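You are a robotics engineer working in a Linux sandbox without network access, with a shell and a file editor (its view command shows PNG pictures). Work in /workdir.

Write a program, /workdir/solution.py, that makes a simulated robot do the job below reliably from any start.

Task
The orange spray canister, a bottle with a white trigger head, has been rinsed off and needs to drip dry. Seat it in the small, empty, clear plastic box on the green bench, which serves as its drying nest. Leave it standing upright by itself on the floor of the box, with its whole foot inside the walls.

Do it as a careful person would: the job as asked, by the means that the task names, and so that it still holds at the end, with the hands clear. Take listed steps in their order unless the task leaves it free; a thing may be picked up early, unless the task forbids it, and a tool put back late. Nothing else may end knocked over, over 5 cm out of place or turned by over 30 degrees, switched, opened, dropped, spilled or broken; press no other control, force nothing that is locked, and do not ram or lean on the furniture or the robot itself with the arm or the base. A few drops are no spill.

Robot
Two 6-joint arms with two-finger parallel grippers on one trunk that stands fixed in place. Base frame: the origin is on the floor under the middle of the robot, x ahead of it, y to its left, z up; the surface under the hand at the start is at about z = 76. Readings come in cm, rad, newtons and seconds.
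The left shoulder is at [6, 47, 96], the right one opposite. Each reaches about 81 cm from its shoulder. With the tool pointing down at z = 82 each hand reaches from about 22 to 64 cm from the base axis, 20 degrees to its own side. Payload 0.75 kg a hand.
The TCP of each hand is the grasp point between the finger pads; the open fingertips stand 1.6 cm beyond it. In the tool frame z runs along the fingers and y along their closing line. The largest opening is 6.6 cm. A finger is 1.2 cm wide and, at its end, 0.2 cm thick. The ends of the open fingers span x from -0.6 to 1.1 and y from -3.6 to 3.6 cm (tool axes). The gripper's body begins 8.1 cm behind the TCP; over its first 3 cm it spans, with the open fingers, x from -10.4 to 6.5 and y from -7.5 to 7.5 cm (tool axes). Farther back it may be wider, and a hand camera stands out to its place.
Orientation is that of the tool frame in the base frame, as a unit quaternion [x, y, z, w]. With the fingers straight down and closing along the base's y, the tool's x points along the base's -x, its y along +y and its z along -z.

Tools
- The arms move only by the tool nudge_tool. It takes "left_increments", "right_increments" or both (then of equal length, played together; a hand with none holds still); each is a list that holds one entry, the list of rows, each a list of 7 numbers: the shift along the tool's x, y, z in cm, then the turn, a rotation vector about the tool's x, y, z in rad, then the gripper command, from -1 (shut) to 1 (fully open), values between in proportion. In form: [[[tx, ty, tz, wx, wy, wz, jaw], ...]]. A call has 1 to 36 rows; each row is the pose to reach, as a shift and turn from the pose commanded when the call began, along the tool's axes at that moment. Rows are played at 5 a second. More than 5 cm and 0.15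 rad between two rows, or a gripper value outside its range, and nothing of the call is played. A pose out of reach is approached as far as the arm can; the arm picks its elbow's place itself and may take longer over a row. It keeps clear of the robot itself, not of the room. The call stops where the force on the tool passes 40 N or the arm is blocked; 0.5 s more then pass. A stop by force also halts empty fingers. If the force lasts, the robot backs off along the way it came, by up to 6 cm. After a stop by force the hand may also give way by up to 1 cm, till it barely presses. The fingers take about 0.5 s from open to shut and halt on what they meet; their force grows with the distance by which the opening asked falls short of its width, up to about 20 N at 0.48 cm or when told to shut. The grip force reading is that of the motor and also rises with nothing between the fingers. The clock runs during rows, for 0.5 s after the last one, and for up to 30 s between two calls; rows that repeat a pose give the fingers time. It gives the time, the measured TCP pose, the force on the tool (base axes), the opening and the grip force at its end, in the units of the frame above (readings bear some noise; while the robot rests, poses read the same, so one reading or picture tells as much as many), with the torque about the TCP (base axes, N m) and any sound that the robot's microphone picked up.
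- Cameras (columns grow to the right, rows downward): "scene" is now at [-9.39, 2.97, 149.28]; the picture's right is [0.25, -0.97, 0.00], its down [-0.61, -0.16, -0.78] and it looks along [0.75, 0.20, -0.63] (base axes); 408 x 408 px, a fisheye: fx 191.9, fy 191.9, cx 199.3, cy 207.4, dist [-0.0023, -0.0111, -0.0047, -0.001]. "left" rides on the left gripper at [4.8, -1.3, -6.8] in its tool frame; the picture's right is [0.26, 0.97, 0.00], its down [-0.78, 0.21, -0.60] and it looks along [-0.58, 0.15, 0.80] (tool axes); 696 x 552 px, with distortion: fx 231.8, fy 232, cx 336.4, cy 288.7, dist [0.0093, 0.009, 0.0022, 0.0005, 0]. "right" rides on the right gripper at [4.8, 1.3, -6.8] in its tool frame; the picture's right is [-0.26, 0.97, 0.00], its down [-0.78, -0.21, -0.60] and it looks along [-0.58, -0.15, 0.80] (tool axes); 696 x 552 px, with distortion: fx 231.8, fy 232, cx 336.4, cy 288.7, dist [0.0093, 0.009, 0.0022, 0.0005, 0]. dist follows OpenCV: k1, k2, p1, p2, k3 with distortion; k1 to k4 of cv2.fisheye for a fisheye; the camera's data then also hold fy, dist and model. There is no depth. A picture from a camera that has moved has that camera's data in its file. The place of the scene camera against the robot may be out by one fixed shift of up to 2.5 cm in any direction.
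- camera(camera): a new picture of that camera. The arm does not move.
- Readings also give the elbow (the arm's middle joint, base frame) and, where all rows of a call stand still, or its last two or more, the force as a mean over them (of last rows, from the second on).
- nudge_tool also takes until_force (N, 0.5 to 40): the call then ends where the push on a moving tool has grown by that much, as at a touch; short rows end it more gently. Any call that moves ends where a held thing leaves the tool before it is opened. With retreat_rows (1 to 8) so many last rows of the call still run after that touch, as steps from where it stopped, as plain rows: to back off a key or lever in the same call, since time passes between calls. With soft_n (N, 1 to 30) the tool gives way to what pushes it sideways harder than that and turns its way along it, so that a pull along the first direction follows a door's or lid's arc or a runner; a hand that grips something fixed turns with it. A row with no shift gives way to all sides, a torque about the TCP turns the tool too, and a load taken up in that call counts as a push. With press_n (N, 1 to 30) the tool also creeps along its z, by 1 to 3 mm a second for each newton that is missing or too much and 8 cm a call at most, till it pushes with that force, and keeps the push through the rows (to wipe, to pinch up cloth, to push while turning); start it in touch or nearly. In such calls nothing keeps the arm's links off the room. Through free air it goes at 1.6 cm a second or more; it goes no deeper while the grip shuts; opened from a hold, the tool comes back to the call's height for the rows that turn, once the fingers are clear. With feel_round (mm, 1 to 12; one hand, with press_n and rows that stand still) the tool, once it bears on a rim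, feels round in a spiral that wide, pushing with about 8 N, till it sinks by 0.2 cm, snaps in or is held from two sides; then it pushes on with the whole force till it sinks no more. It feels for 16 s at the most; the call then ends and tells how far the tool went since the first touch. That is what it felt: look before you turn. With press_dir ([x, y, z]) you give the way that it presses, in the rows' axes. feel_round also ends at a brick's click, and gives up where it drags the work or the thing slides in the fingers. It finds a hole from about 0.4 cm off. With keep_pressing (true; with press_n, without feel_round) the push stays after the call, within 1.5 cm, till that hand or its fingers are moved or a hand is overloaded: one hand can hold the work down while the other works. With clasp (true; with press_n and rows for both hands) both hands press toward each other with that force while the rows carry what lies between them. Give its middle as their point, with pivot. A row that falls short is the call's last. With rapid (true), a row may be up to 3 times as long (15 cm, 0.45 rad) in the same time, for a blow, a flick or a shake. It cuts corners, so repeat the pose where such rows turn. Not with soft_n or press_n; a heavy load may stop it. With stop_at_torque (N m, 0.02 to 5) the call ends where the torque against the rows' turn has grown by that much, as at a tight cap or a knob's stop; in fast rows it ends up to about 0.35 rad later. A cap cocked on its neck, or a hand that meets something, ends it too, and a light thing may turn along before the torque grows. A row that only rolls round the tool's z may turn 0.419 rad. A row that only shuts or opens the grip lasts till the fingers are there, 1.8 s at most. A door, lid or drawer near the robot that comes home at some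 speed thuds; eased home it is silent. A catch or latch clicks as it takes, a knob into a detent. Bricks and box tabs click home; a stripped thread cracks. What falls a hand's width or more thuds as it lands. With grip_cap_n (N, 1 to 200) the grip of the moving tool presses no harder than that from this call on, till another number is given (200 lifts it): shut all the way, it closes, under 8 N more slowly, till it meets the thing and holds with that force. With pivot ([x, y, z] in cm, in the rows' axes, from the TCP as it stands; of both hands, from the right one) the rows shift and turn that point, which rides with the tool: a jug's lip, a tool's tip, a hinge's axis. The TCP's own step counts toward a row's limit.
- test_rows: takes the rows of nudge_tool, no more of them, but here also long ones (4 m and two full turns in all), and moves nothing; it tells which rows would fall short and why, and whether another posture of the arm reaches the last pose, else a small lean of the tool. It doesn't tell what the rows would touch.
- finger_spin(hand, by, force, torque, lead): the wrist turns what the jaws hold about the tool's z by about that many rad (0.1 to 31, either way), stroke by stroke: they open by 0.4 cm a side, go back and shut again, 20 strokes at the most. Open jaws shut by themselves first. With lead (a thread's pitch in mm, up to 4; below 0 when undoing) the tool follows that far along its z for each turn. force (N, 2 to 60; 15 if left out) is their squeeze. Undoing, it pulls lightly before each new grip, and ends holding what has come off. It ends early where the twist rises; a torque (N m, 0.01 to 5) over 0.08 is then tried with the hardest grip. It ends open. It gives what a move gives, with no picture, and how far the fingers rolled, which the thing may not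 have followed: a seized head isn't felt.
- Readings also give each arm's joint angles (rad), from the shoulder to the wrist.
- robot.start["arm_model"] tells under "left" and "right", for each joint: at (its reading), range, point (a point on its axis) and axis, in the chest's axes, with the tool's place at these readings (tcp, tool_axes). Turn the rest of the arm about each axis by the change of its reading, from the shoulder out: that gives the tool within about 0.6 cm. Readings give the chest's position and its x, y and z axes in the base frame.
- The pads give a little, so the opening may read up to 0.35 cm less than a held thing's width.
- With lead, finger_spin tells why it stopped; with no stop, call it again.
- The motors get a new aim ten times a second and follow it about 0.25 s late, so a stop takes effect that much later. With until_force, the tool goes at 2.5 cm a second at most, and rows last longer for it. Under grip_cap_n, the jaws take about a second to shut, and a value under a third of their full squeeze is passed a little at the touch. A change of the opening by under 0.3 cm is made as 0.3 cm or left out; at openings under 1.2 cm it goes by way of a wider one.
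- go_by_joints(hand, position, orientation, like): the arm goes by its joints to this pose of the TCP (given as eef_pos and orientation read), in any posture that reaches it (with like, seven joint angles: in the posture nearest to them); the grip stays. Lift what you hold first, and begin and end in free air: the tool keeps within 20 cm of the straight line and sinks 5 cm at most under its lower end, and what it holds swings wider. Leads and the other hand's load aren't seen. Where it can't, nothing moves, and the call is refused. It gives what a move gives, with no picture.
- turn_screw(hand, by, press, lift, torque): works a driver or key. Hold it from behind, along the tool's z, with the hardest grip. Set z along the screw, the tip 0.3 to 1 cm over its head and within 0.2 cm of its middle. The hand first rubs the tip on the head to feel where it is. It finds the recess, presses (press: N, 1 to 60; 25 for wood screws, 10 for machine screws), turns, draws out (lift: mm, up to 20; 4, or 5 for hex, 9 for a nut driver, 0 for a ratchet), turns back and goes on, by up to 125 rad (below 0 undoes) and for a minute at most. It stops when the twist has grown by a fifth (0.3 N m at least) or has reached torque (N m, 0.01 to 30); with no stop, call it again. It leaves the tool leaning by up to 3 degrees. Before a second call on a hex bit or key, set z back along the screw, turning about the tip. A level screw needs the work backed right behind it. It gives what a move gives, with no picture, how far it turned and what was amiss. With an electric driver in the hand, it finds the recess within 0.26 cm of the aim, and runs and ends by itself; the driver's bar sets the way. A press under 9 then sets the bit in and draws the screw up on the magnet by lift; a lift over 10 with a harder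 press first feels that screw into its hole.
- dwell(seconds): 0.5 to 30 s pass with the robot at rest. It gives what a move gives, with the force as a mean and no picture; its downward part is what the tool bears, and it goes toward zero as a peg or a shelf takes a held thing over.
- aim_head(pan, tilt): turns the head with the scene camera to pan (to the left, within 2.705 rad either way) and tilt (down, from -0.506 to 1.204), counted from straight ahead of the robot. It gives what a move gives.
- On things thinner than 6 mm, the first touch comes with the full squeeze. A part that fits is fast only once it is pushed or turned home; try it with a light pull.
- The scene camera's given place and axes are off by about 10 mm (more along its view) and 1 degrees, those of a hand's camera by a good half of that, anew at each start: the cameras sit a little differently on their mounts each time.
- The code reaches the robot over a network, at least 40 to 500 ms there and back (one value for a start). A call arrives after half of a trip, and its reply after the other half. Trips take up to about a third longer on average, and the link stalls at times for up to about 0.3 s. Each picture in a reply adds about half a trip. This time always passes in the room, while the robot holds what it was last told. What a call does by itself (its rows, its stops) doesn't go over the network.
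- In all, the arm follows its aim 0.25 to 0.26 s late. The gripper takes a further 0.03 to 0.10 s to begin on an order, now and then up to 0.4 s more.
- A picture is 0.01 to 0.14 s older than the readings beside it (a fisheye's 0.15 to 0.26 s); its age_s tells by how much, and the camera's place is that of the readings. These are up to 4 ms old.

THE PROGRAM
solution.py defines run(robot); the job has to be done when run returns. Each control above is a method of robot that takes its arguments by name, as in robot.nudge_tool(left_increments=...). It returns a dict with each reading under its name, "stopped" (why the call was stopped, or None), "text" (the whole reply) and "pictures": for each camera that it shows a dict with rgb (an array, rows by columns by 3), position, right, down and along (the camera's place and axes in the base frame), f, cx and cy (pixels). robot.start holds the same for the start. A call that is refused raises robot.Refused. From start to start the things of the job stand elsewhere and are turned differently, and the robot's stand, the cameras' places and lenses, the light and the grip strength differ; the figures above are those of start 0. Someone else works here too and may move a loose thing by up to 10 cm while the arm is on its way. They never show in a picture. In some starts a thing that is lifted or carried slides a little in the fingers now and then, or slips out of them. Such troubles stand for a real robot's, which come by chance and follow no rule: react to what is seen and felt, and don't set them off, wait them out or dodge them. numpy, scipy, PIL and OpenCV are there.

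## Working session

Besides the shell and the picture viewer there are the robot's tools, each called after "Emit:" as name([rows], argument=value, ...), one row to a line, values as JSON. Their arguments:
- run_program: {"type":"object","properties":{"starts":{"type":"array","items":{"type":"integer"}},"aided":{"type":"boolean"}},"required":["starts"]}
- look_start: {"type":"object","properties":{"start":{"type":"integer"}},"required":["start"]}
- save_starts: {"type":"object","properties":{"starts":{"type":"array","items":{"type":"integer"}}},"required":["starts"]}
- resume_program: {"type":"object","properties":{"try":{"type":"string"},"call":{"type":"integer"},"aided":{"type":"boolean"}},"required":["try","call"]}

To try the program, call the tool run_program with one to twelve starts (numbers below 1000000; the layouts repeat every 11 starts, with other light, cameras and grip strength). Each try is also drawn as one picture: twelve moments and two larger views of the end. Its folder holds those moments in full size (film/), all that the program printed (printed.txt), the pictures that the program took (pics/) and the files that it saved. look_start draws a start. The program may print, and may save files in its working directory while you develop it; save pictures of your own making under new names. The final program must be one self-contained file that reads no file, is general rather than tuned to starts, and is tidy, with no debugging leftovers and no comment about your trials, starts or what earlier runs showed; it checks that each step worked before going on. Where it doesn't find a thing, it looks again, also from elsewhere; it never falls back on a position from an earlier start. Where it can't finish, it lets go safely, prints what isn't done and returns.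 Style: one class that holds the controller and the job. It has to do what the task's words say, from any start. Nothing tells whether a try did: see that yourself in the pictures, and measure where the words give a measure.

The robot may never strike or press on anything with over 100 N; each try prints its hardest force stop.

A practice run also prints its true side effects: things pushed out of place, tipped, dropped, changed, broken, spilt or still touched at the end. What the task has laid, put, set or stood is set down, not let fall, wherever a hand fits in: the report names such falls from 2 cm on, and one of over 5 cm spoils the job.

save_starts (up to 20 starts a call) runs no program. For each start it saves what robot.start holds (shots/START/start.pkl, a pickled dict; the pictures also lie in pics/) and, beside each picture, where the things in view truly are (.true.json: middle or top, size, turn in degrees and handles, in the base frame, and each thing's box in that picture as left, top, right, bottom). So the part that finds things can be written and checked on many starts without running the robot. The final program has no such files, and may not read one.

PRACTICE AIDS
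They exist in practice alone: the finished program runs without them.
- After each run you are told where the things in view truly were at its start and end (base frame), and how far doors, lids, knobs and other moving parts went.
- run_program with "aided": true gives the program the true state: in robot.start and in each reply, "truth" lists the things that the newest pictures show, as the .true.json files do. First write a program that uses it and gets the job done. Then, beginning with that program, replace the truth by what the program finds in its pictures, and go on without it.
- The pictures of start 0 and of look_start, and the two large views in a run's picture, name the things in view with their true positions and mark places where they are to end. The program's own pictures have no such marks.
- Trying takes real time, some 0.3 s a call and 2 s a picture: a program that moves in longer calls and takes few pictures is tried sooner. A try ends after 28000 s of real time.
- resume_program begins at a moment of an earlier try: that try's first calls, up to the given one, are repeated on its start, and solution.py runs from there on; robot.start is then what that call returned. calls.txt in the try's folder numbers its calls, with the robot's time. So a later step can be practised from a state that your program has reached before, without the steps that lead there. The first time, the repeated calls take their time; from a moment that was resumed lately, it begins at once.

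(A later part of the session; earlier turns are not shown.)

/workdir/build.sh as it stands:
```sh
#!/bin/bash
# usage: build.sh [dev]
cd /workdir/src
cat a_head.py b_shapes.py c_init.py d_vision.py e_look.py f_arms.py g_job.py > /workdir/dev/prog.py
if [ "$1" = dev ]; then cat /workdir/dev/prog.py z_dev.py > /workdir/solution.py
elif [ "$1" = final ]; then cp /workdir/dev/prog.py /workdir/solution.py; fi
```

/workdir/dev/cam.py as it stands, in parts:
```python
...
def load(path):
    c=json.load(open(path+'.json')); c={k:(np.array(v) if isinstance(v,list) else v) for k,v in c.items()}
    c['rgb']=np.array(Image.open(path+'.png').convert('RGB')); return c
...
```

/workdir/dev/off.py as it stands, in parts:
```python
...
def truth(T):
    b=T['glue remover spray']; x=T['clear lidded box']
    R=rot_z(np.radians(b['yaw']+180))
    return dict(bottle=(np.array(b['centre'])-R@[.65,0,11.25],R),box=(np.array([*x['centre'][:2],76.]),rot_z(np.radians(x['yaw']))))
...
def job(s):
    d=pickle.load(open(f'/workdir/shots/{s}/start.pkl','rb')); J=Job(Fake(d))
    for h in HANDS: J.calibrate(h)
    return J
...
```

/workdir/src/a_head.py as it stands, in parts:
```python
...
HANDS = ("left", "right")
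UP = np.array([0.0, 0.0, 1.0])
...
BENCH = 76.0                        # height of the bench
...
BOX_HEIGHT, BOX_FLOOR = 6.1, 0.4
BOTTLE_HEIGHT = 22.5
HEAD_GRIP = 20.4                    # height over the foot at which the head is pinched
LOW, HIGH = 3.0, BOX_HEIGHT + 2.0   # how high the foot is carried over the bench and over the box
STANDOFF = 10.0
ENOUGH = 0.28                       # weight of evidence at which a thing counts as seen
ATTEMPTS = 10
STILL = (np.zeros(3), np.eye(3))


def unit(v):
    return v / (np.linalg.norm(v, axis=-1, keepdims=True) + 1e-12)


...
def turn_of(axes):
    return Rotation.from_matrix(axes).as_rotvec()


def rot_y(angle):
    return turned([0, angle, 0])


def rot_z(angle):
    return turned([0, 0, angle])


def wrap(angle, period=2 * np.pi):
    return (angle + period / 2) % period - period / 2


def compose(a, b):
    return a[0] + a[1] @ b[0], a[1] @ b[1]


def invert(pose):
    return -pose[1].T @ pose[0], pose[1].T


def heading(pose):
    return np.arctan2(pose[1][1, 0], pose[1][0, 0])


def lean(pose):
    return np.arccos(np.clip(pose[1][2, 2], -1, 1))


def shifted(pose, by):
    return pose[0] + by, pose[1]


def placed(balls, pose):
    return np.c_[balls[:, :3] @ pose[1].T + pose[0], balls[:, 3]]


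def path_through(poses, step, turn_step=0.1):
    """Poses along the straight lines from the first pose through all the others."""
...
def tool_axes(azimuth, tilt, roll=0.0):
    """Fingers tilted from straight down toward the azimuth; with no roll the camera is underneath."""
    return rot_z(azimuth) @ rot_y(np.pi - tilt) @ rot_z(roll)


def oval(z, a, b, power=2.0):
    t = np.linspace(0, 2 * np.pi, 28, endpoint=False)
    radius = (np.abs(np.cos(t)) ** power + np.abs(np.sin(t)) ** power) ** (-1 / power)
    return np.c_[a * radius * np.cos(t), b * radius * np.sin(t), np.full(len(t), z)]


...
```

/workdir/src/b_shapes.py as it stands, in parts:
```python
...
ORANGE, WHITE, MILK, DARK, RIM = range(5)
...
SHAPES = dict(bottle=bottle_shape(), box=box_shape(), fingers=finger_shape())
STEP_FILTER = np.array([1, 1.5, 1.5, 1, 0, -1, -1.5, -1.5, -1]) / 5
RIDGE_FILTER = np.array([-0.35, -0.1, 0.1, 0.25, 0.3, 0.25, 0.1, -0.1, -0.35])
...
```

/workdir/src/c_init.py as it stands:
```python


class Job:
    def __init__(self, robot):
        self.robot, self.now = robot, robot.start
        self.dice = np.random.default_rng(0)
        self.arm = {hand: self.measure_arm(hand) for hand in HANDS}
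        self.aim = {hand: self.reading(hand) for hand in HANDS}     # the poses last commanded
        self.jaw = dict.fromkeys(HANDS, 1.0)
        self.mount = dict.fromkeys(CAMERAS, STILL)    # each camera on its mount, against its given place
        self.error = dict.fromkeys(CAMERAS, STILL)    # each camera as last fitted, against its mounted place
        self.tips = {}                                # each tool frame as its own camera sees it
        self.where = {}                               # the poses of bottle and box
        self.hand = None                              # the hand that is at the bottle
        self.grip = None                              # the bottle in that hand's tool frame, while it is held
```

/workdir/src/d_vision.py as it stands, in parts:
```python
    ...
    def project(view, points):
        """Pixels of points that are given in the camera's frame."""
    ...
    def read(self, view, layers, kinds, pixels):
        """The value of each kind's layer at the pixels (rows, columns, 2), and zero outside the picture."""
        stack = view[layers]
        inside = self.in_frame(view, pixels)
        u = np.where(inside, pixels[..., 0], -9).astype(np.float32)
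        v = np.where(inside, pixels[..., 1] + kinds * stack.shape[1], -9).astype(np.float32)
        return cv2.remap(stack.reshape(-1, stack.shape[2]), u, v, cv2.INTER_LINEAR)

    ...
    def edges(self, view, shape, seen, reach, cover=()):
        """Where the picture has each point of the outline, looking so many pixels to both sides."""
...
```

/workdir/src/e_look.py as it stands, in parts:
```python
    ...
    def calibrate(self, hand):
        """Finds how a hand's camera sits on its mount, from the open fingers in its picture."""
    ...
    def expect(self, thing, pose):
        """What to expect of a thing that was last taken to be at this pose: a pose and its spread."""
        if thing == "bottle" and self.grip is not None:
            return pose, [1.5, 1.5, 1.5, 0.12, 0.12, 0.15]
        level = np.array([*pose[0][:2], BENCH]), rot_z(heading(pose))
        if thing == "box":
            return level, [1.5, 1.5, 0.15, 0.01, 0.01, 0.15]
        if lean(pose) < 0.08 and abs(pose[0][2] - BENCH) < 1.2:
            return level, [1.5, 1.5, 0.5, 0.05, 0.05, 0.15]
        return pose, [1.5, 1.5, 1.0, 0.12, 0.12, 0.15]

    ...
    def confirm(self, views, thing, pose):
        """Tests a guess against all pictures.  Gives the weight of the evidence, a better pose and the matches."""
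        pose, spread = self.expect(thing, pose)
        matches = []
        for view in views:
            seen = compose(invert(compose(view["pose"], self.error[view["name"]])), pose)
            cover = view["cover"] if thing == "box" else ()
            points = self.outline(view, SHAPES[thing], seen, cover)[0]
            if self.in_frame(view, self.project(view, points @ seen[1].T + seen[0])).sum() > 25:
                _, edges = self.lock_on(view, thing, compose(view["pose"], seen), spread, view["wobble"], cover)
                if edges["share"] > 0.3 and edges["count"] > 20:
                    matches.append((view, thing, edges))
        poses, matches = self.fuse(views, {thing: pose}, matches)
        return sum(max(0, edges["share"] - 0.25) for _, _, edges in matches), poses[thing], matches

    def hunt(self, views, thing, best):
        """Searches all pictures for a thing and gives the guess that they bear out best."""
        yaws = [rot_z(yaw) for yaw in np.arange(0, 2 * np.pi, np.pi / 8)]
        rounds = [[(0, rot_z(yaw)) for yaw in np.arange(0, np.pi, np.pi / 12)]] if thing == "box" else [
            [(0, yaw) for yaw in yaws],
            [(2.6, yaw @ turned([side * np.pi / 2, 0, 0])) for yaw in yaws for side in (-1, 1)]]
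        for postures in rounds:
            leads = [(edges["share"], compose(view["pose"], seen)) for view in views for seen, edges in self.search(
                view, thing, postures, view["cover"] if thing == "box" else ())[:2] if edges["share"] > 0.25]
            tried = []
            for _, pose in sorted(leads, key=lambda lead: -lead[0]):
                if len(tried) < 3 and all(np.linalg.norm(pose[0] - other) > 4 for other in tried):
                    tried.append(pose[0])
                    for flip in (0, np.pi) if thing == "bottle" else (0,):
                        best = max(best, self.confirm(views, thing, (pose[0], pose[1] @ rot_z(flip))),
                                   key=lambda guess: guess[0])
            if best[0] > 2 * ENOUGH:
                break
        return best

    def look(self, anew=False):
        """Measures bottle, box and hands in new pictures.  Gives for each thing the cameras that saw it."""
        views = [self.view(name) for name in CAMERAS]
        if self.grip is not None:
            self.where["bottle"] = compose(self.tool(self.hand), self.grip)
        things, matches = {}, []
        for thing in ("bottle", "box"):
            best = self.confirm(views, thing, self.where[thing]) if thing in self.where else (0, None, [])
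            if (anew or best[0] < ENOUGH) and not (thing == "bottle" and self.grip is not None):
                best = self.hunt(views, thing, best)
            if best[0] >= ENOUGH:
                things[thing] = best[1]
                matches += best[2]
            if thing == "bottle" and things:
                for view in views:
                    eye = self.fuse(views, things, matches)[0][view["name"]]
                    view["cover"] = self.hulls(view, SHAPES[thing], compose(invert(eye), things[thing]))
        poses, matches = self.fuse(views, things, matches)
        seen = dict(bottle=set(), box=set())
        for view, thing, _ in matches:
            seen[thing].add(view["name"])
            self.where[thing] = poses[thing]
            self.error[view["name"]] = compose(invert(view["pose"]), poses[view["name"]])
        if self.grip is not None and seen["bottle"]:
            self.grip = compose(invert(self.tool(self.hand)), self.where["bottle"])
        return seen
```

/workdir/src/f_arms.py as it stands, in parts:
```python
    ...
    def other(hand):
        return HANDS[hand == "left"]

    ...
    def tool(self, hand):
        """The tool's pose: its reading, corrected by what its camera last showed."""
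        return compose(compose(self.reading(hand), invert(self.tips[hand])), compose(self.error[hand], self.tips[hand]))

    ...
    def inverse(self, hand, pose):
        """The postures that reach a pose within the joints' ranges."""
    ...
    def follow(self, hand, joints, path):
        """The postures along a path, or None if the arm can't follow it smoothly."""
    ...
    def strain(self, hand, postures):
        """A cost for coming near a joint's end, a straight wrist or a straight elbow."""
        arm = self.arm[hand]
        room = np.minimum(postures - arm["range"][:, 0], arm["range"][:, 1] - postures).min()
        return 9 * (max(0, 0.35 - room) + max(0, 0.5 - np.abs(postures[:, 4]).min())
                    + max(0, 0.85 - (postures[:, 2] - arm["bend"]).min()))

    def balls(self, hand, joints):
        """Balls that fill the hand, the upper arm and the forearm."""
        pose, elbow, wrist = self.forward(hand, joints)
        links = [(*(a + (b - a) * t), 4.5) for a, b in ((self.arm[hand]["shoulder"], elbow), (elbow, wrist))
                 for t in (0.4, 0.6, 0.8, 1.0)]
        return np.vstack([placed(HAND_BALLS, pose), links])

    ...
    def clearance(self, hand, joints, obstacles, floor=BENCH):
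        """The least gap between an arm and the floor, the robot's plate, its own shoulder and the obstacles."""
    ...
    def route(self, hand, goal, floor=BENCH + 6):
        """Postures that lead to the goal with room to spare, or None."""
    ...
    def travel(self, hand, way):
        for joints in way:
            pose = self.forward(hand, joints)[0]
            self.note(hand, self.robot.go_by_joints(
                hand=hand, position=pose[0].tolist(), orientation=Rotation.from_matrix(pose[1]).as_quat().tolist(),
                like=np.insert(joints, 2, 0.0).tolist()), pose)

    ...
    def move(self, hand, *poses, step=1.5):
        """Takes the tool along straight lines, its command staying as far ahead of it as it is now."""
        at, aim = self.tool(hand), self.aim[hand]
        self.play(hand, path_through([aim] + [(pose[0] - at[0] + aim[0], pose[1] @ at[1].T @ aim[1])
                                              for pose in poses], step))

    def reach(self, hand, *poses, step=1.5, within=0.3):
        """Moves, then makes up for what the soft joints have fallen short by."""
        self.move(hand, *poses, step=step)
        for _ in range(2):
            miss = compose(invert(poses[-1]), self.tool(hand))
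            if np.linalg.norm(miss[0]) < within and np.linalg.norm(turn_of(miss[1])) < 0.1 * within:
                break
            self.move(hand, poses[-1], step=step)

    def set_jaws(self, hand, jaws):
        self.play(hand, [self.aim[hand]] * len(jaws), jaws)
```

View /workdir/pics/m.png

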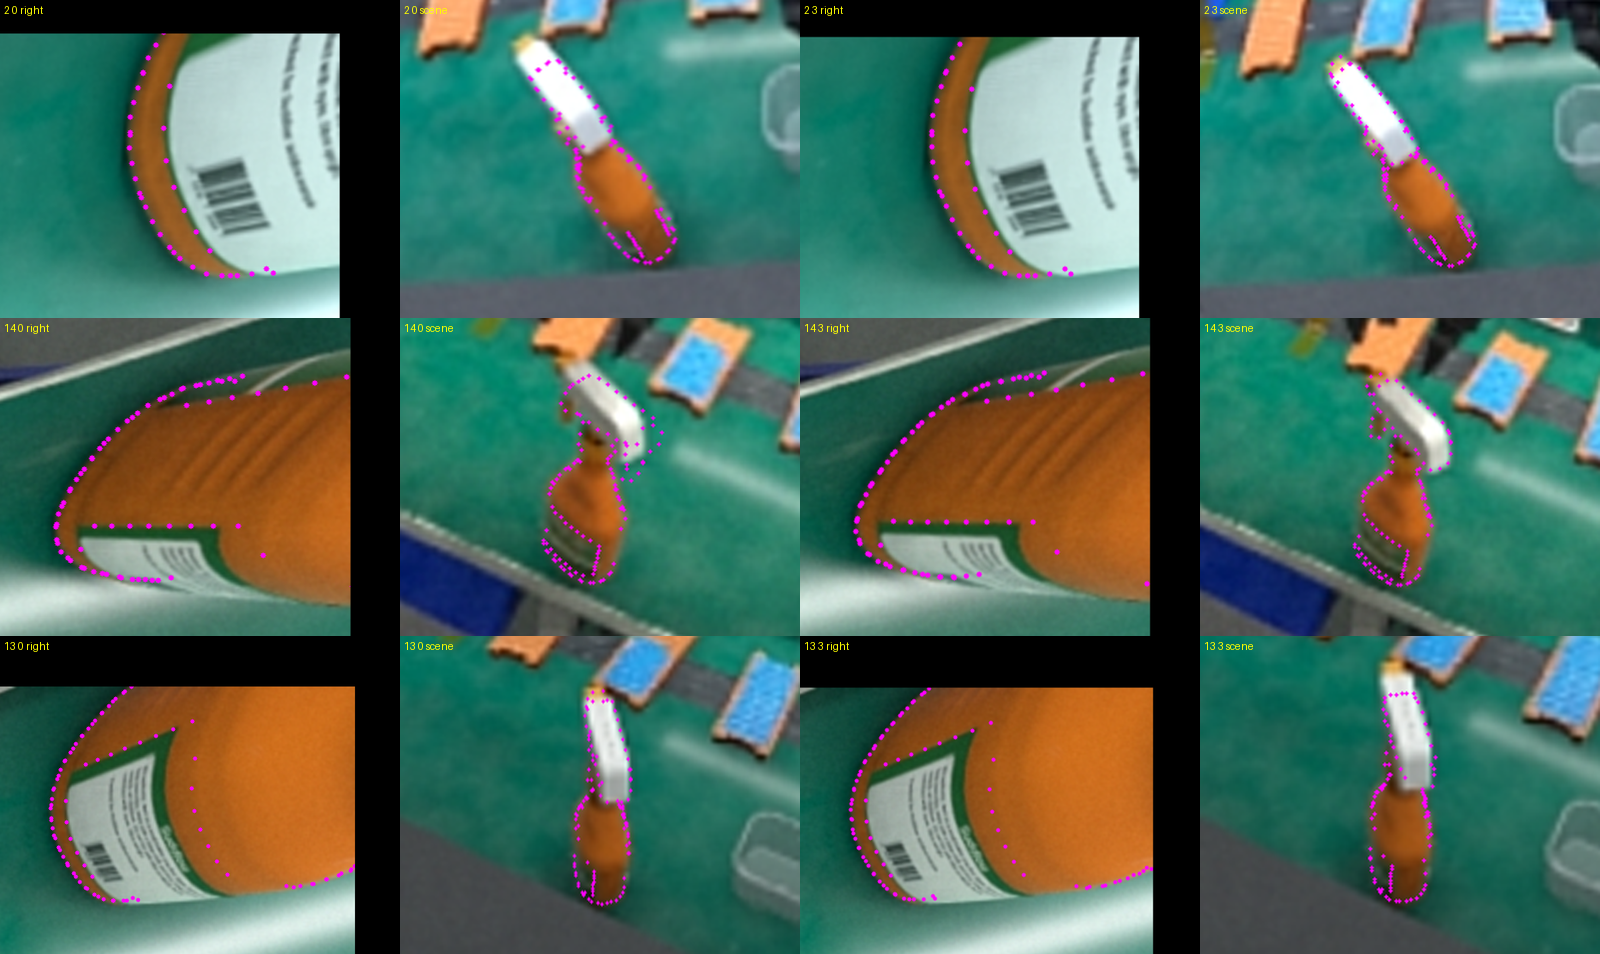

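```bash
cd /workdir/src && python3 - <<'E'
s=open('e_look.py').read()
s=s.replace('''        return sum(max(0, edges["share"] - 0.25) for _, _, edges in matches), poses[thing], matches
''','''        weight = sum(max(0, edges["share"] - 0.25) for _, _, edges in matches)
        for view, _, _ in matches if thing == "bottle" else ():
            nozzle = self.project(view, compose(compose(invert(poses[view["name"]]), poses[thing]), NOZZLE)[0])
            orange, white = (self.read(view, "maps", kind, nozzle[None, None]).item() for kind in (ORANGE, WHITE))
            weight += 0.08 * (orange - white)
        return weight, poses[thing], matches
''')
s=s.replace('''                    for flip in (0, np.pi) if thing == "bottle" else (0,):
                        best = max(best, self.confirm(views, thing, (pose[0], pose[1] @ rot_z(flip))),
                                   key=lambda guess: guess[0])
''','''                    best = max(best, self.confirm(views, thing, pose), key=lambda guess: guess[0])
''')
s=s.replace('def look(self, anew=False):','def look(self):')
s=s.replace('''            if (anew or best[0] < ENOUGH) and not (thing == "bottle" and self.grip is not None):
                best = self.hunt(views, thing, best)
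''','''            if best[0] < ENOUGH and not (thing == "bottle" and self.grip is not None):
                best = self.hunt(views, thing, best)
            if best[2] and thing == "bottle" and self.hand is None:
                best = max(best, self.confirm(views, thing, compose(best[1], HALF_TURN)), key=lambda guess: guess[0])
''')
open('e_look.py','w').write(s)
s=open('b_shapes.py').read()
s=s.replace('STEP_FILTER =','NOZZLE = (np.array([5.2, 0, 21.6]), np.eye(3))\nSTEP_FILTER =')
open('b_shapes.py','w').write(s)
s=open('a_head.py').read()
s=s.replace('STILL = (np.zeros(3), np.eye(3))\n','STILL = (np.zeros(3), np.eye(3))\nHALF_TURN = (np.zeros(3), np.diag([-1.0, -1.0, 1.0]))\n')
s=s.replace('''def placed(''','''def upright(pose, height=0.0):
    return np.array([*pose[0][:2], BENCH + height]), rot_z(heading(pose))


def apart(a, b):
    """The distance and the angle between two poses."""
    return np.linalg.norm(a[0] - b[0]), np.linalg.norm(turn_of(a[1].T @ b[1]))


def placed(''')
open('a_head.py','w').write(s)
s=open('e_look.py').read()
s=s.replace('level = np.array([*pose[0][:2], BENCH]), rot_z(heading(pose))\n        if thing == "box":\n            return level,','if thing == "box":\n            return upright(pose),').replace('return level,','return upright(pose),')
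open('e_look.py','w').write(s)
s=open('f_arms.py').read()
s=s.replace('''            miss = compose(invert(poses[-1]), self.tool(hand))
            if np.linalg.norm(miss[0]) < within and np.linalg.norm(turn_of(miss[1])) < 0.1 * within:
''','''            distance, angle = apart(poses[-1], self.tool(hand))
            if distance < within and angle < 0.1 * within:
''')
open('f_arms.py','w').write(s)
s=open('c_init.py').read()
s=s.replace('''        self.grip = None ''','''        self.out = None                               # the way on which that hand came in and leaves
        self.grip = None ''')
open('c_init.py','w').write(s)
E
cat > g_job.py <<'E'

    # ------------------------------------------------------------------ planning

    def seats(self):
        """The two ways in which the bottle can stand in the middle of the box."""
        seat = upright(self.where["box"], BOX_FLOOR)
        return [seat, compose(seat, HALF_TURN)]

    def gap_to_box(self, pose):
        """The gap, seen from above, between the box and the bottle's body at this pose."""
        middle = compose(invert(self.where["box"]), pose)[0][:2]
        return np.linalg.norm(np.maximum(np.abs(middle) - (6.1, 2.5), 0)) - 2 - 4.1

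    def carry_path(self, start, goal):
        """Poses of the bottle on its way to above the goal: low over the bench, high where the box is near."""
        line = [upright(start)] + path_through([upright(start), upright(goal)], 2.0, 0.2)
        heights = [HIGH if self.gap_to_box(pose) < 3.5 else LOW for pose in line]
        path = [upright(start, heights[0])]
        for a, b, from_height, to_height in zip(line, line[1:], heights, heights[1:]):
            if from_height != to_height:
                path.append(upright(a if to_height > from_height else b, HIGH))
            path.append(upright(b, to_height))
        return path

    def plan(self, start, goals):
        """The easiest way for one hand to take the bottle from the start to one of the goals, or None."""
        box, plans = self.obstacles("box"), []
        for goal in goals:
            turn = abs(wrap(heading(goal) - heading(start)))
            if turn > 2.9:
                continue
            course = [start] + self.carry_path(start, goal) + [goal]
            dense = path_through(course, 2.5, 0.2)
            for hand, (grasp, out, cost) in itertools.product(HANDS, HEAD_GRASPS):
                first, last = (compose(pose, shifted(grasp, out * STANDOFF)) for pose in (start, goal))
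                for joints in self.inverse(hand, first):
                    postures = self.follow(hand, joints, itertools.chain(
                        path_through([first, compose(start, grasp)], 2.5), (compose(pose, grasp) for pose in dense),
                        path_through([compose(goal, grasp), last], 2.5)))
                    if postures is not None:
                        crossed = (start[0][1] > goal[0][1]) != (hand == "left")
                        plans.append(dict(cost=cost + self.strain(hand, postures) + turn / 4 + 0.5 * crossed, hand=hand,
                                          grasp=grasp, out=out, postures=postures, start=start, goal=goal, course=dense))
        return next((plan for plan in sorted(plans, key=lambda plan: plan["cost"])
                     if min(self.clearance(plan["hand"], q, box) for q in plan["postures"][::2]) > 1.5), None)

    def choose(self):
        """A plan that ends in the box or, failing that, at a spot on the bench from which there is one."""
        start, box = self.where["bottle"], self.where["box"]
        direct = self.plan(start, self.seats())
        if direct and direct["cost"] < 5:
            return direct
        spots = [upright(start)] + [shifted(upright(box), [0, side * 18, 0]) for side in (1, -1)]
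        for spot, yaw in itertools.product(spots, np.radians([45, 135, -45, -135, 90, -90])):
            stop = spot[0], rot_z(yaw)
            onward = self.plan(stop, self.seats()) if self.gap_to_box(stop) > 2 else None
            first = self.plan(start, [stop]) if onward and onward["cost"] < 4 else None
            if first and first["cost"] < (direct["cost"] if direct else np.inf):
                return first
        if not direct:
            raise RuntimeError("no hand can take the bottle to the box")
        return direct

    def watch(self, hand, target, keep_out, floor=BENCH + 6):
        """Takes a hand to where its camera sees the target from the side, clear of the balls to keep out of."""
        obstacles = np.vstack([self.obstacles("bottle", "box"), keep_out])
        toward = -np.pi / 2 if hand == "left" else np.pi / 2
        stands = itertools.product((0, 0.25, -0.25, 0.55, -0.55, 0.9, -0.9), (0.55, 0.75, 1.0), (30, 27, 34, 40))
        for swing, dip, distance in sorted(stands, key=lambda s: abs(s[0]) + s[1] + abs(s[2] - 30) / 15):
            for roll in (toward, -toward):
                sight = tool_axes(toward + swing, np.pi / 2 - dip, roll)
                axes = sight @ rot_y(0.14)
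                pose = target - sight[:, 2] * distance - axes @ invert(self.tips[hand])[0], axes
                for joints in sorted(self.inverse(hand, pose), key=lambda q: np.abs(q - self.joints(hand)).sum()):
                    way = self.clearance(hand, joints, obstacles, floor) > 3.5 and self.route(hand, joints, floor)
                    if way:
                        self.travel(hand, way)
                        return True
        return False

    # ------------------------------------------------------------------ the job

    def find(self):
        """Looks for bottle and box, from other places too if they aren't seen."""
        over_all = BENCH + BOTTLE_HEIGHT
        for hand, y in (("right", 0), ("left", 20), ("right", -25), ("left", -5), ("left", 40), ("right", 20)):
            if all(self.look().values()):
                return
            self.move(hand, shifted(self.tool(hand), UP * max(0, over_all + 8 - self.tool(hand)[0][2])))
            self.watch(hand, np.array([36, y, BENCH + 12]), np.zeros((0, 4)), over_all)
        if not all(self.look().values()):
            raise RuntimeError("bottle and box aren't both to be seen")

    def seated(self):
        """Whether the bottle stands upright on the floor of the box, with its whole foot inside the walls."""
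        inside = compose(invert(self.where["box"]), self.where["bottle"])
        foot = FOOT @ inside[1].T + inside[0]
        return lean(inside) < 0.07 and abs(inside[0][2] - BOX_FLOOR) < 0.7 and np.all(np.abs(foot[:, :2]) < (7.4, 3.9))

    def pick(self, plan):
        """Brings the open fingers round the bottle, looking on the way, and shuts them."""
        hand, grasp, out = plan["hand"], plan["grasp"], plan["out"]
        way = self.route(hand, plan["postures"][0])
        if not way:
            raise RuntimeError(f"the {hand} hand has no free way to the bottle")
        self.travel(hand, way)
        before = plan["start"]
        for back in (4, 0, 0, 0, None):
            seen = self.look()["bottle"]
            distance, angle = apart(before, self.where["bottle"])
            if not seen or distance > 3 or angle > 0.3:
                raise RuntimeError("the bottle isn't where it was")
            before = self.where["bottle"]
            miss = compose(invert(before), self.tool(hand))
            if np.all(np.abs(miss[0] - grasp[0]) < (0.5, 0.3, 0.35)) and apart(miss, grasp)[1] < 0.08:
                break
            if back is None:
                raise RuntimeError("the fingers don't settle round the bottle")
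            first = [compose(before, shifted(grasp, out * STANDOFF))] if self.hand is None else []
            self.hand, self.out = hand, before[1] @ out
            self.reach(hand, *first, compose(before, shifted(grasp, out * back)), within=0.25 if back == 0 else 0.6)
        self.set_jaws(hand, [0.5, 0.1, -0.2, -0.6, -1, -1, -1])
        if not 1.9 < self.now[hand + "_gripper_width"] < 2.8:
            raise RuntimeError("the fingers haven't shut on the bottle's head")
        self.grip = compose(invert(self.tool(hand)), before)

    def holding(self):
        if self.grip is not None and self.now[self.hand + "_gripper_width"] < 1.0:
            self.grip = None
        return self.grip is not None

    def inspect(self):
        """Measures the held bottle against the box."""
        for _ in range(2):
            if not self.holding():
                raise RuntimeError("the bottle has slipped out")
            if all(self.look().values()):
                return
            self.set_jaws(self.hand, [-1])
        raise RuntimeError("the held bottle and the box aren't both to be seen")

    def steer(self, *poses, step=1.5, within=0.4):
        """Takes the held bottle through the poses and measures it again."""
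        tools = [compose(pose, invert(self.grip)) for pose in poses]
        if self.follow(self.hand, self.joints(self.hand), path_through([self.tool(self.hand)] + tools, 2.0)) is None:
            raise RuntimeError("the arm can't take the bottle there")
        self.reach(self.hand, *tools, step=step, within=within)
        self.inspect()

    def foot_height(self):
        pose = self.where["bottle"]
        return (FOOT @ pose[1].T + pose[0])[:, 2].min() - BENCH

    def align(self, height):
        """Brings the held bottle upright over the middle of the box, its foot at the height."""
        for _ in range(6):
            bottle = self.where["bottle"]
            seat = min(self.seats(), key=lambda seat: apart(seat, bottle)[1])
            off = compose(invert(seat), bottle)
            over = abs(off[0][0]) < 1.2 and abs(off[0][1]) < 0.4 and abs(heading(off)) < 0.08 and lean(off) < 0.05
            if over and abs(self.foot_height() - height) < 1.2:
                return
            if height > BOX_HEIGHT and self.foot_height() < BOX_HEIGHT + 0.8:
                self.steer(shifted(bottle, UP * (height - self.foot_height())))
            elif height < BOX_HEIGHT and (abs(off[0][0]) > 3 or abs(off[0][1]) > 1.5):
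                raise RuntimeError("the bottle isn't over the box")
            else:
                self.steer(upright(seat, height), step=1.5 if height > BOX_HEIGHT else 0.8)
        raise RuntimeError("the bottle doesn't come in line with the box")

    def set_down(self, floor):
        """Lowers the held bottle until its foot bears on the floor, and lets go."""
        for _ in range(4):
            self.move(self.hand, shifted(self.tool(self.hand), -UP * (self.foot_height() - floor + 0.7)), step=0.6)
            self.inspect()
            if self.foot_height() - floor < 0.35:
                return self.let_go()
        raise RuntimeError("the bottle doesn't come down")

    def let_go(self):
        """Opens the hand that is at the bottle and takes it away."""
        hand, self.grip = self.hand, None
        if self.jaw[hand] < 1:
            self.set_jaws(hand, [-0.3, -0.15, 0, 0.3, 0.7, 1, 1])
        self.hand = None
        self.move(hand, shifted(self.tool(hand), self.out * (STANDOFF + 2)))

    def transfer(self, plan):
        """Carries the bottle to the plan's goal and stands it there."""
        watcher = self.other(plan["hand"])
        keep_out = [self.balls(plan["hand"], q) for q in plan["postures"][::3]]
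        keep_out += [placed(SHAPES["bottle"]["balls"], pose) for pose in plan["course"][::3]]
        self.watch(watcher, upright(plan["goal"], 7)[0], np.vstack(keep_out))
        self.pick(plan)
        into_box = self.gap_to_box(plan["goal"]) < 0
        self.steer(self.carry_path(plan["start"], plan["goal"])[0], step=1.0, within=1.0)
        self.out = plan["goal"][1] @ plan["out"]
        goal = min(self.seats(), key=lambda seat: apart(seat, plan["goal"])[1]) if into_box else plan["goal"]
        path = self.carry_path(self.where["bottle"], goal)
        if into_box:
            rise = next(i for i, pose in enumerate(path) if pose[0][2] > BENCH + BOX_HEIGHT)
            if self.foot_height() < BOX_HEIGHT:
                self.steer(*path[:rise + 1], within=0.8)
            self.align(HIGH)
            self.align(BOX_HEIGHT - 2.5)
        else:
            self.steer(*path)
        self.set_down(BOX_FLOOR if into_box else 0)

    def recover(self):
        """After a setback: stands a held bottle down where there is room and takes the hand away."""
        if self.holding():
            bottle = self.where["bottle"]
            inside = compose(invert(self.where["box"]), bottle)[0]
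            if abs(inside[0]) < 3 and abs(inside[1]) < 1.2:
                return self.set_down(BOX_FLOOR)
            spots = (shifted(upright(bottle), [0, y, 0]) for y in sorted(range(-24, 25, 2), key=abs))
            self.steer(*self.carry_path(bottle, next(spot for spot in spots if self.gap_to_box(spot) > 3.5)))
            self.set_down(0)
        elif self.hand is not None:
            self.let_go()

    def run(self):
        self.now = self.robot.aim_head(pan=0.2, tilt=0.95)
        for hand in HANDS:
            self.calibrate(hand)
        trouble = None
        for _ in range(ATTEMPTS):
            try:
                self.recover()
                self.find()
                if self.seated():
                    print("The bottle stands upright in the box.")
                    return
                self.transfer(self.choose())
            except (RuntimeError, self.robot.Refused) as setback:
                trouble = setback
                print("Setback:", setback)
        print("Not done: the bottle isn't seated in the box;", trouble)


def run(robot):
    Job(robot).run()
E
python3 - <<'E'
s=open('/workdir/src/b_shapes.py').read()
s=s.replace('NOZZLE =','FOOT = oval(0, 3.9, 2.45, 2.6)\nNOZZLE =')
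s+='''
# Ways to pinch the head by its flat sides: the tool in the bottle's frame, the way out, and a cost.
HEAD_GRASPS = [((HEAD_GRIP * UP, tool_axes(azimuth, tilt, roll)), unit(UP - tool_axes(azimuth, tilt)[:, 2]),
                tilt + 0.2 * (roll == 0))
               for tilt in np.radians([15, 30, 45, 60, 75, 85]) for azimuth in (0, np.pi) for roll in (0, np.pi)]
'''
open('/workdir/src/b_shapes.py','w').write(s)
E
cat > z_dev.py <<'E'


import sys, time, pickle, traceback
np.set_printoptions(precision=2, suppress=True, linewidth=200)
def fmt(p):
    return f"{p[0]} h{np.degrees(heading(p)):.0f} l{np.degrees(lean(p)):.1f}"
class Spy:
    def __init__(s, robot):
        s.r = robot; s.start = robot.start; s.Refused = robot.Refused; s.T = {}; s.n = 0; s.pics = {}
    def __getattr__(s, name):
        def call(**kw):
            r = getattr(s.r, name)(**kw); s.n += 1
            for t in r.get('truth') or []:
                if t['name'] in ('glue remover spray', 'clear lidded box'): s.T[t['name'][:1]] = t
            if name == 'camera': s.pics.update(r['pictures'])
            if name in ('nudge_tool', 'go_by_joints'):
                h = kw.get('hand') or ('left' if 'left_increments' in kw else 'right')
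                n = len(kw[h + '_increments'][0]) if name == 'nudge_tool' else 'J'
                print(f"   #{s.n} {h[0]} {n} t={r['t']} {np.array(r[h+'_eef_pos'])} F{np.array(r[h+'_contact_force']).round()} w={r[h+'_gripper_width']} g={r[h+'_finger_force']}", r['stopped'] or '', [l for l in r['text'].split('\n') if 'sound' in l or 'heard' in l] or '')
            return r
        return call
class Dev(Job):
    k = 0
    def fuse(self, views, things, matches):
        out = Job.fuse(self, views, things, matches); self.last = out[1]; return out
    def look(self):
        t = time.process_time()
        state = pickle.dumps({k: v for k, v in self.__dict__.items() if k not in ('robot', 'last')} | {'now': {k: v for k, v in self.now.items() if k != 'pictures'}})
        seen = Job.look(self)
        pickle.dump(dict(state=state, pictures=self.robot.pics, truth=self.robot.T), open(f'look_{self.k:02d}.pkl', 'wb'))
        print(f"L{self.k} #{self.robot.n} {time.process_time()-t:.1f}s", ' '.join(f"{th[:3]}/{v['name'][0]}:{e['share']:.2f}({e['count']})" for v, th, e in self.last)); self.k += 1
        W = self.where
        if 'bottle' in W and 'box' in W:
            rel = compose(invert(W['box']), W['bottle'])
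            print('     bottle', fmt(W['bottle']), 'box', fmt(W['box']), 'rel', fmt(rel), end=' ')
            if self.hand:
                m = compose(invert(W['bottle']), self.tool(self.hand)); print('tcp', m[0], 'z', m[1][:, 2], end='')
            print()
        T = self.robot.T
        if len(T) == 2:
            b, x = T['g'], T['c']
            print('     TRUE', b['centre'], 'yaw', b['yaw'], 'tilt', b['tilt'], 'foot', b['foot_top_z'][0], 'box', x['centre'], x['yaw'], x['tilt'], '| est', compose(W['bottle'], (np.array([.65, 0, 11.25]), np.eye(3)))[0] if 'bottle' in W else '', f'{self.foot_height()+BENCH:.1f}' if 'bottle' in W else '')
        return seen
    def choose(self):
        t = time.process_time(); p = Job.choose(self)
        print('PLAN', p['hand'], f"cost {p['cost']:.2f}", 'grasp', p['grasp'][0], p['grasp'][1][:, 2], 'x', p['grasp'][1][:, 0], 'goal', fmt(p['goal']), f'{time.process_time()-t:.1f}s')
        return p
def run(robot):
    global print
    import builtins
    log = open('log.txt', 'w', buffering=1)
    def print(*a, **k):
        builtins.print(*a, **k, file=log)
        if a and isinstance(a[0], str) and a[0].startswith(('Setback', 'Not done', 'The bottle')): builtins.print(*a, **k)
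    try: Dev(Spy(robot)).run()
    except Exception:
        traceback.print_exc(file=log); raise
E
../build.sh dev; cd ../dev; cat > t5.py <<'E'
from off import *
for s in range(11):
    J=job(s); t=time.time()
    J.where=truth({t['name']:t for t in json.load(open(f'../shots/{s}/pics/000_scene.true.json'))['things']})
    p=J.choose(); print(s,p['hand'],round(p['cost'],2),p['grasp'][1][:,2],p['grasp'][1][:,0],p['goal'][0],np.degrees(heading(p['goal'])-heading(p['start'])).round(),f'{time.time()-t:.1f}s',bool(J.route(p['hand'],p['postures'][0])))
E
python3 t5.py
```

```text
0 left 0.9 [ 0.71  0.   -0.71] [0.71 0.   0.71] [33.  -5.  76.4] -26.0 0.1s True
1 left 1.92 [ 1.    0.   -0.09] [-0.09  0.   -1.  ] [ 38.  -10.   76.4] -54.0 0.1s True
2 left 0.75 [-0.5   0.   -0.87] [-0.87 -0.    0.5 ] [33.   0.  76.4] 52.0 0.1s True
3 right 3.0 [ 1.    0.   -0.09] [-0.09  0.   -1.  ] [ 43.  -15.   76.4] 26.0 0.1s False
4 left 0.94 [ 0.5   0.   -0.87] [-0.87  0.   -0.5 ] [33.   0.  76.4] -50.0 0.1s True
5 left 0.55 [ 0.5   0.   -0.87] [0.87 0.   0.5 ] [33.   0.  76.4] -5.0 0.1s True
6 left 0.79 [-0.71  0.   -0.71] [-0.71 -0.    0.71] [33.  -5.  76.4] 0.0 0.1s True
7 left 1.28 [-0.71  0.   -0.71] [ 0.71 -0.   -0.71] [33.  -5.  76.4] -67.0 0.1s True
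8 left 0.71 [ 0.5   0.   -0.87] [0.87 0.   0.5 ] [33.   0.  76.4] 42.0 0.1s True
9 left 1.4 [-0.71  0.   -0.71] [ 0.71 -0.   -0.71] [33.  -5.  76.4] 264.0 0.1s True
10 left 0.96 [ 0.5   0.   -0.87] [-0.87  0.   -0.5 ] [33.   0.  76.4] -55.0 0.1s True
```

Emit:
run_program(starts=[0,2,8], aided=true)

```text
start 0: the program ran to its end; ended at 71 s after 58 calls; force stops 0; side effects: none; picture: runs/005_start0/film.png
truly, at the start (base frame, cm): glue remover spray middle [32.4, 23.9, 87.2], turned 116.0 degrees; sample box top [33.0, -5.0, 76.4], turned -90.0 degrees; glue remover spray trigger middle [33.7, 21.2, 94.0], turned to -0.0 degrees (shut 0.0, open 20.0); clear lidded box middle [33.0, -5.0, 79.0], turned -90.0 degrees; plastic cover middle [49.9, 24.4, 77.6], turned -94.0 degrees; plastic cover middle [51.3, 24.2, 77.6], turned -94.0 degrees; plastic cover middle [52.8, 24.1, 77.6], turned -94.0 degrees; plastic cover middle [54.3, 24.3, 77.6], turned -94.0 degrees; plastic cover middle [55.8, 24.1, 77.6], turned -94.0 degrees; plastic cover middle [49.8, 8.0, 77.6], turned -90.0 degrees; plastic cover middle [57.2, 23.8, 77.6], turned -94.0 degrees; grooved jig number 7 middle [56.5, 24.0, 76.8], turned -94.0 degrees; plastic cover middle [51.3, 8.1, 77.6], turned -90.0 degrees; chipped cover middle [58.8, 24.5, 77.6], turned -94.0 degrees; plastic cover middle [52.8, 8.1, 77.6], turned -90.0 degrees; plastic cover middle [54.3, 8.1, 77.6], turned -90.0 degrees
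truly, at the end (base frame, cm): glue remover spray middle [33.4, -6.2, 87.6], turned 91.0 degrees; sample box top [33.0, -5.0, 76.4], turned -90.0 degrees; glue remover spray trigger middle [33.5, -9.3, 94.4], turned to -0.0 degrees (shut 0.0, open 20.0); roller wheel middle [51.0, -20.0, 77.5], turned to 0.4 degrees (shut 0.0, open 360.0); hand roller middle [51.0, -13.7, 77.2], turned -90.0 degrees; clear lidded box middle [33.0, -5.0, 79.0], turned -90.0 degrees; press ram middle [62.0, -38.0, 87.5], slid to 0.0 (shut 0.0, open 2.8); clear key middle [61.0, -12.2, 78.6], slid to -0.0 (shut 0.0, open 0.2); press lever middle [60.9, -42.0, 107.8], turned to -0.0 degrees (shut 0.0, open 80.0); plus-one key middle [61.0, -8.3, 78.6], slid to -0.0 (shut 0.0, open 0.2); strip counter middle [63.0, -10.0, 77.3], turned -90.0 degrees; plastic cover middle [49.8, 8.0, 77.6], turned -90.0 degrees; plastic cover middle [51.3, 8.1, 77.6], turned -90.0 degrees; plastic cover middle [52.8, 8.1, 77.6], turned -90.0 degrees; plastic cover middle [54.3, 8.1, 77.6], turned -90.0 degrees; plastic cover middle [55.8, 7.8, 77.6], turned -90.0 degrees
truly, parts that move: glue remover spray trigger turns from 0 (shut) to 20 (open) degrees: -0 at the start, -0 to -0 on the way, -0 at the end; roller wheel turns from 0 (shut) to 360 (open) degrees: 0.4 at the start, 0.4 to 0.4 on the way, 0.4 at the end; press ram slides from 0 (shut) to 28 (open) mm: 0 at the start, 0 to 0 on the way, 0 at the end; clear key slides from 0 (shut) to 2 (open) mm: -0 at the start, -0 to -0 on the way, -0 at the end; plus-one key slides from 0 (shut) to 2 (open) mm: -0 at the start, -0 to -0 on the way, -0 at the end; press lever turns from 0 (shut) to 80 (open) degrees: -0 at the start, -0 to -0 on the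 way, -0 at the end
The bottle stands upright in the box.

start 2: the program ran to its end; ended at 69 s after 54 calls; force stops 0; side effects: none; picture: runs/005_start2/film.png
truly, at the start (base frame, cm): glue remover spray middle [26.0, 20.9, 87.2], turned -142.0 degrees; sample box top [33.0, 0.0, 76.4], turned -90.0 degrees; clear lidded box middle [33.0, 0.0, 79.0], turned -90.0 degrees; plastic cover middle [49.9, 29.4, 77.6], turned -94.0 degrees; plastic cover middle [51.3, 29.2, 77.6], turned -94.0 degrees; plastic cover middle [52.8, 29.1, 77.6], turned -94.0 degrees; plastic cover middle [54.3, 29.3, 77.6], turned -94.0 degrees; plastic cover middle [55.8, 29.1, 77.6], turned -94.0 degrees; plastic cover middle [57.2, 28.8, 77.6], turned -94.0 degrees; grooved jig number 5 middle [56.5, 45.0, 76.8], turned -87.0 degrees; chipped cover middle [58.8, 29.4, 77.6], turned -94.0 degrees; grooved jig number 7 middle [56.5, 29.0, 76.8], turned -94.0 degrees; hand roller middle [51.0, -8.8, 77.2], turned -90.0 degrees; second running amber tape middle [69.3, 55.0, 96.3], its own corners [[47.5, 56.5, 76.0], [47.5, 53.5, 76.0], [73.0, 53.5, 104.8], [73.0, 56.5, 104.8]], 54% lying open; roller wheel middle [51.0, -15.0, 77.5], turned to 0.4 degrees (shut 0.0, open 360.0); plastic cover middle [49.8, 13.0, 77.6], turned -90.0 degrees
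truly, at the end (base frame, cm): glue remover spray middle [32.9, 0.8, 87.6], turned -91.0 degrees; sample box top [33.0, 0.0, 76.4], turned -90.0 degrees; roller wheel middle [51.0, -15.0, 77.5], turned to 0.4 degrees (shut 0.0, open 360.0); hand roller middle [51.0, -8.8, 77.2], turned -90.0 degrees; clear lidded box middle [33.0, 0.0, 79.0], turned -90.0 degrees; press ram middle [62.0, -33.0, 87.5], slid to 0.0 (shut 0.0, open 2.8); clear key middle [61.0, -7.2, 78.6], slid to -0.0 (shut 0.0, open 0.2); plus-one key middle [61.0, -3.3, 78.6], slid to -0.0 (shut 0.0, open 0.2); press lever middle [60.9, -37.0, 107.8], turned to -0.0 degrees (shut 0.0, open 80.0); strip counter middle [63.0, -5.0, 77.3], turned -90.0 degrees; plastic cover middle [49.8, 13.0, 77.6], turned -90.0 degrees; plastic cover middle [51.3, 13.1, 77.6], turned -90.0 degrees; plastic cover middle [52.8, 13.0, 77.6], turned -90.0 degrees; plastic cover middle [54.3, 13.0, 77.6], turned -90.0 degrees; plastic cover middle [55.8, 12.8, 77.6], turned -90.0 degrees; plastic cover middle [57.2, 12.9, 77.6], turned -90.0 degrees
truly, parts that move: roller wheel turns from 0 (shut) to 360 (open) degrees: 0.4 at the start, 0.4 to 0.4 on the way, 0.4 at the end; press ram slides from 0 (shut) to 28 (open) mm: 0 at the start, 0 to 0 on the way, 0 at the end; clear key slides from 0 (shut) to 2 (open) mm: -0 at the start, -0 to -0 on the way, -0 at the end; plus-one key slides from 0 (shut) to 2 (open) mm: -0 at the start, -0 to -0 on the way, -0 at the end; press lever turns from 0 (shut) to 80 (open) degrees: -0 at the start, -0 to -0 on the way, -0 at the end; glue remover spray trigger turns from 0 (shut) to 20 (open) degrees: -0 at the start, -0 to -0 on the way, -0 at the end
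The bottle stands upright in the box.

start 8: the program ran to its end; ended at 75 s after 74 calls; force stops 0; side effects: none; picture: runs/005_start8/film.png
truly, at the start (base frame, cm): glue remover spray middle [29.5, 31.9, 87.2], turned 48.0 degrees; sample box top [33.0, 0.0, 76.4], turned -90.0 degrees; glue remover spray trigger middle [27.5, 29.6, 94.0], turned to -0.0 degrees (shut 0.0, open 20.0); clear lidded box middle [33.0, 0.0, 79.0], turned -90.0 degrees; plastic cover middle [49.8, 13.0, 77.6], turned -90.0 degrees; plastic cover middle [51.3, 13.1, 77.6], turned -90.0 degrees; hand roller middle [51.0, -8.7, 77.2], turned -90.0 degrees; plastic cover middle [49.9, 29.4, 77.6], turned -94.0 degrees; plastic cover middle [52.8, 13.1, 77.6], turned -90.0 degrees; plastic cover middle [51.3, 29.2, 77.6], turned -94.0 degrees; plastic cover middle [54.3, 13.1, 77.6], turned -90.0 degrees; plastic cover middle [52.8, 29.1, 77.6], turned -94.0 degrees; plastic cover middle [55.8, 12.8, 77.6], turned -90.0 degrees; plastic cover middle [54.3, 29.3, 77.6], turned -94.0 degrees; roller wheel middle [51.0, -15.0, 77.5], turned to 0.4 degrees (shut 0.0, open 360.0); grooved jig number 6 middle [56.5, 13.0, 76.8], turned -90.0 degrees
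truly, at the end (base frame, cm): glue remover spray middle [33.2, -1.0, 87.6], turned 91.0 degrees; sample box top [33.0, 0.0, 76.4], turned -90.0 degrees; glue remover spray trigger middle [33.2, -4.1, 94.4], turned to -0.0 degrees (shut 0.0, open 20.0); roller wheel middle [51.0, -15.0, 77.5], turned to 0.4 degrees (shut 0.0, open 360.0); clear lidded box middle [33.0, 0.0, 79.0], turned -90.0 degrees; hand roller middle [51.0, -8.7, 77.2], turned -90.0 degrees; press ram middle [62.0, -33.0, 87.5], slid to 0.0 (shut 0.0, open 2.8); clear key middle [61.0, -7.2, 78.6], slid to -0.0 (shut 0.0, open 0.2); plus-one key middle [61.0, -3.3, 78.6], slid to -0.0 (shut 0.0, open 0.2); press lever middle [60.9, -37.0, 107.8], turned to -0.0 degrees (shut 0.0, open 80.0); strip counter middle [63.0, -5.0, 77.3], turned -90.0 degrees; plastic cover middle [49.8, 13.0, 77.6], turned -90.0 degrees; plastic cover middle [51.3, 13.1, 77.6], turned -90.0 degrees; plastic cover middle [52.8, 13.1, 77.6], turned -90.0 degrees; plastic cover middle [54.3, 13.1, 77.6], turned -90.0 degrees; plastic cover middle [55.8, 12.8, 77.6], turned -90.0 degrees
truly, parts that move: glue remover spray trigger turns from 0 (shut) to 20 (open) degrees: -0 at the start, -0 to -0 on the way, -0 at the end; roller wheel turns from 0 (shut) to 360 (open) degrees: 0.4 at the start, 0.4 to 0.4 on the way, 0.4 at the end; press ram slides from 0 (shut) to 28 (open) mm: 0 at the start, 0 to 0 on the way, 0 at the end; clear key slides from 0 (shut) to 2 (open) mm: -0 at the start, -0 to -0 on the way, -0 at the end; plus-one key slides from 0 (shut) to 2 (open) mm: -0 at the start, -0 to -0 on the way, -0 at the end; press lever turns from 0 (shut) to 80 (open) degrees: -0 at the start, -0 to -0 on the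 way, -0 at the end
Setback: the left hand was stopped: stopped in row 9 (left hand): the held thing left the tool; the commanded pose is now the measured one
The bottle stands upright in the box.
```

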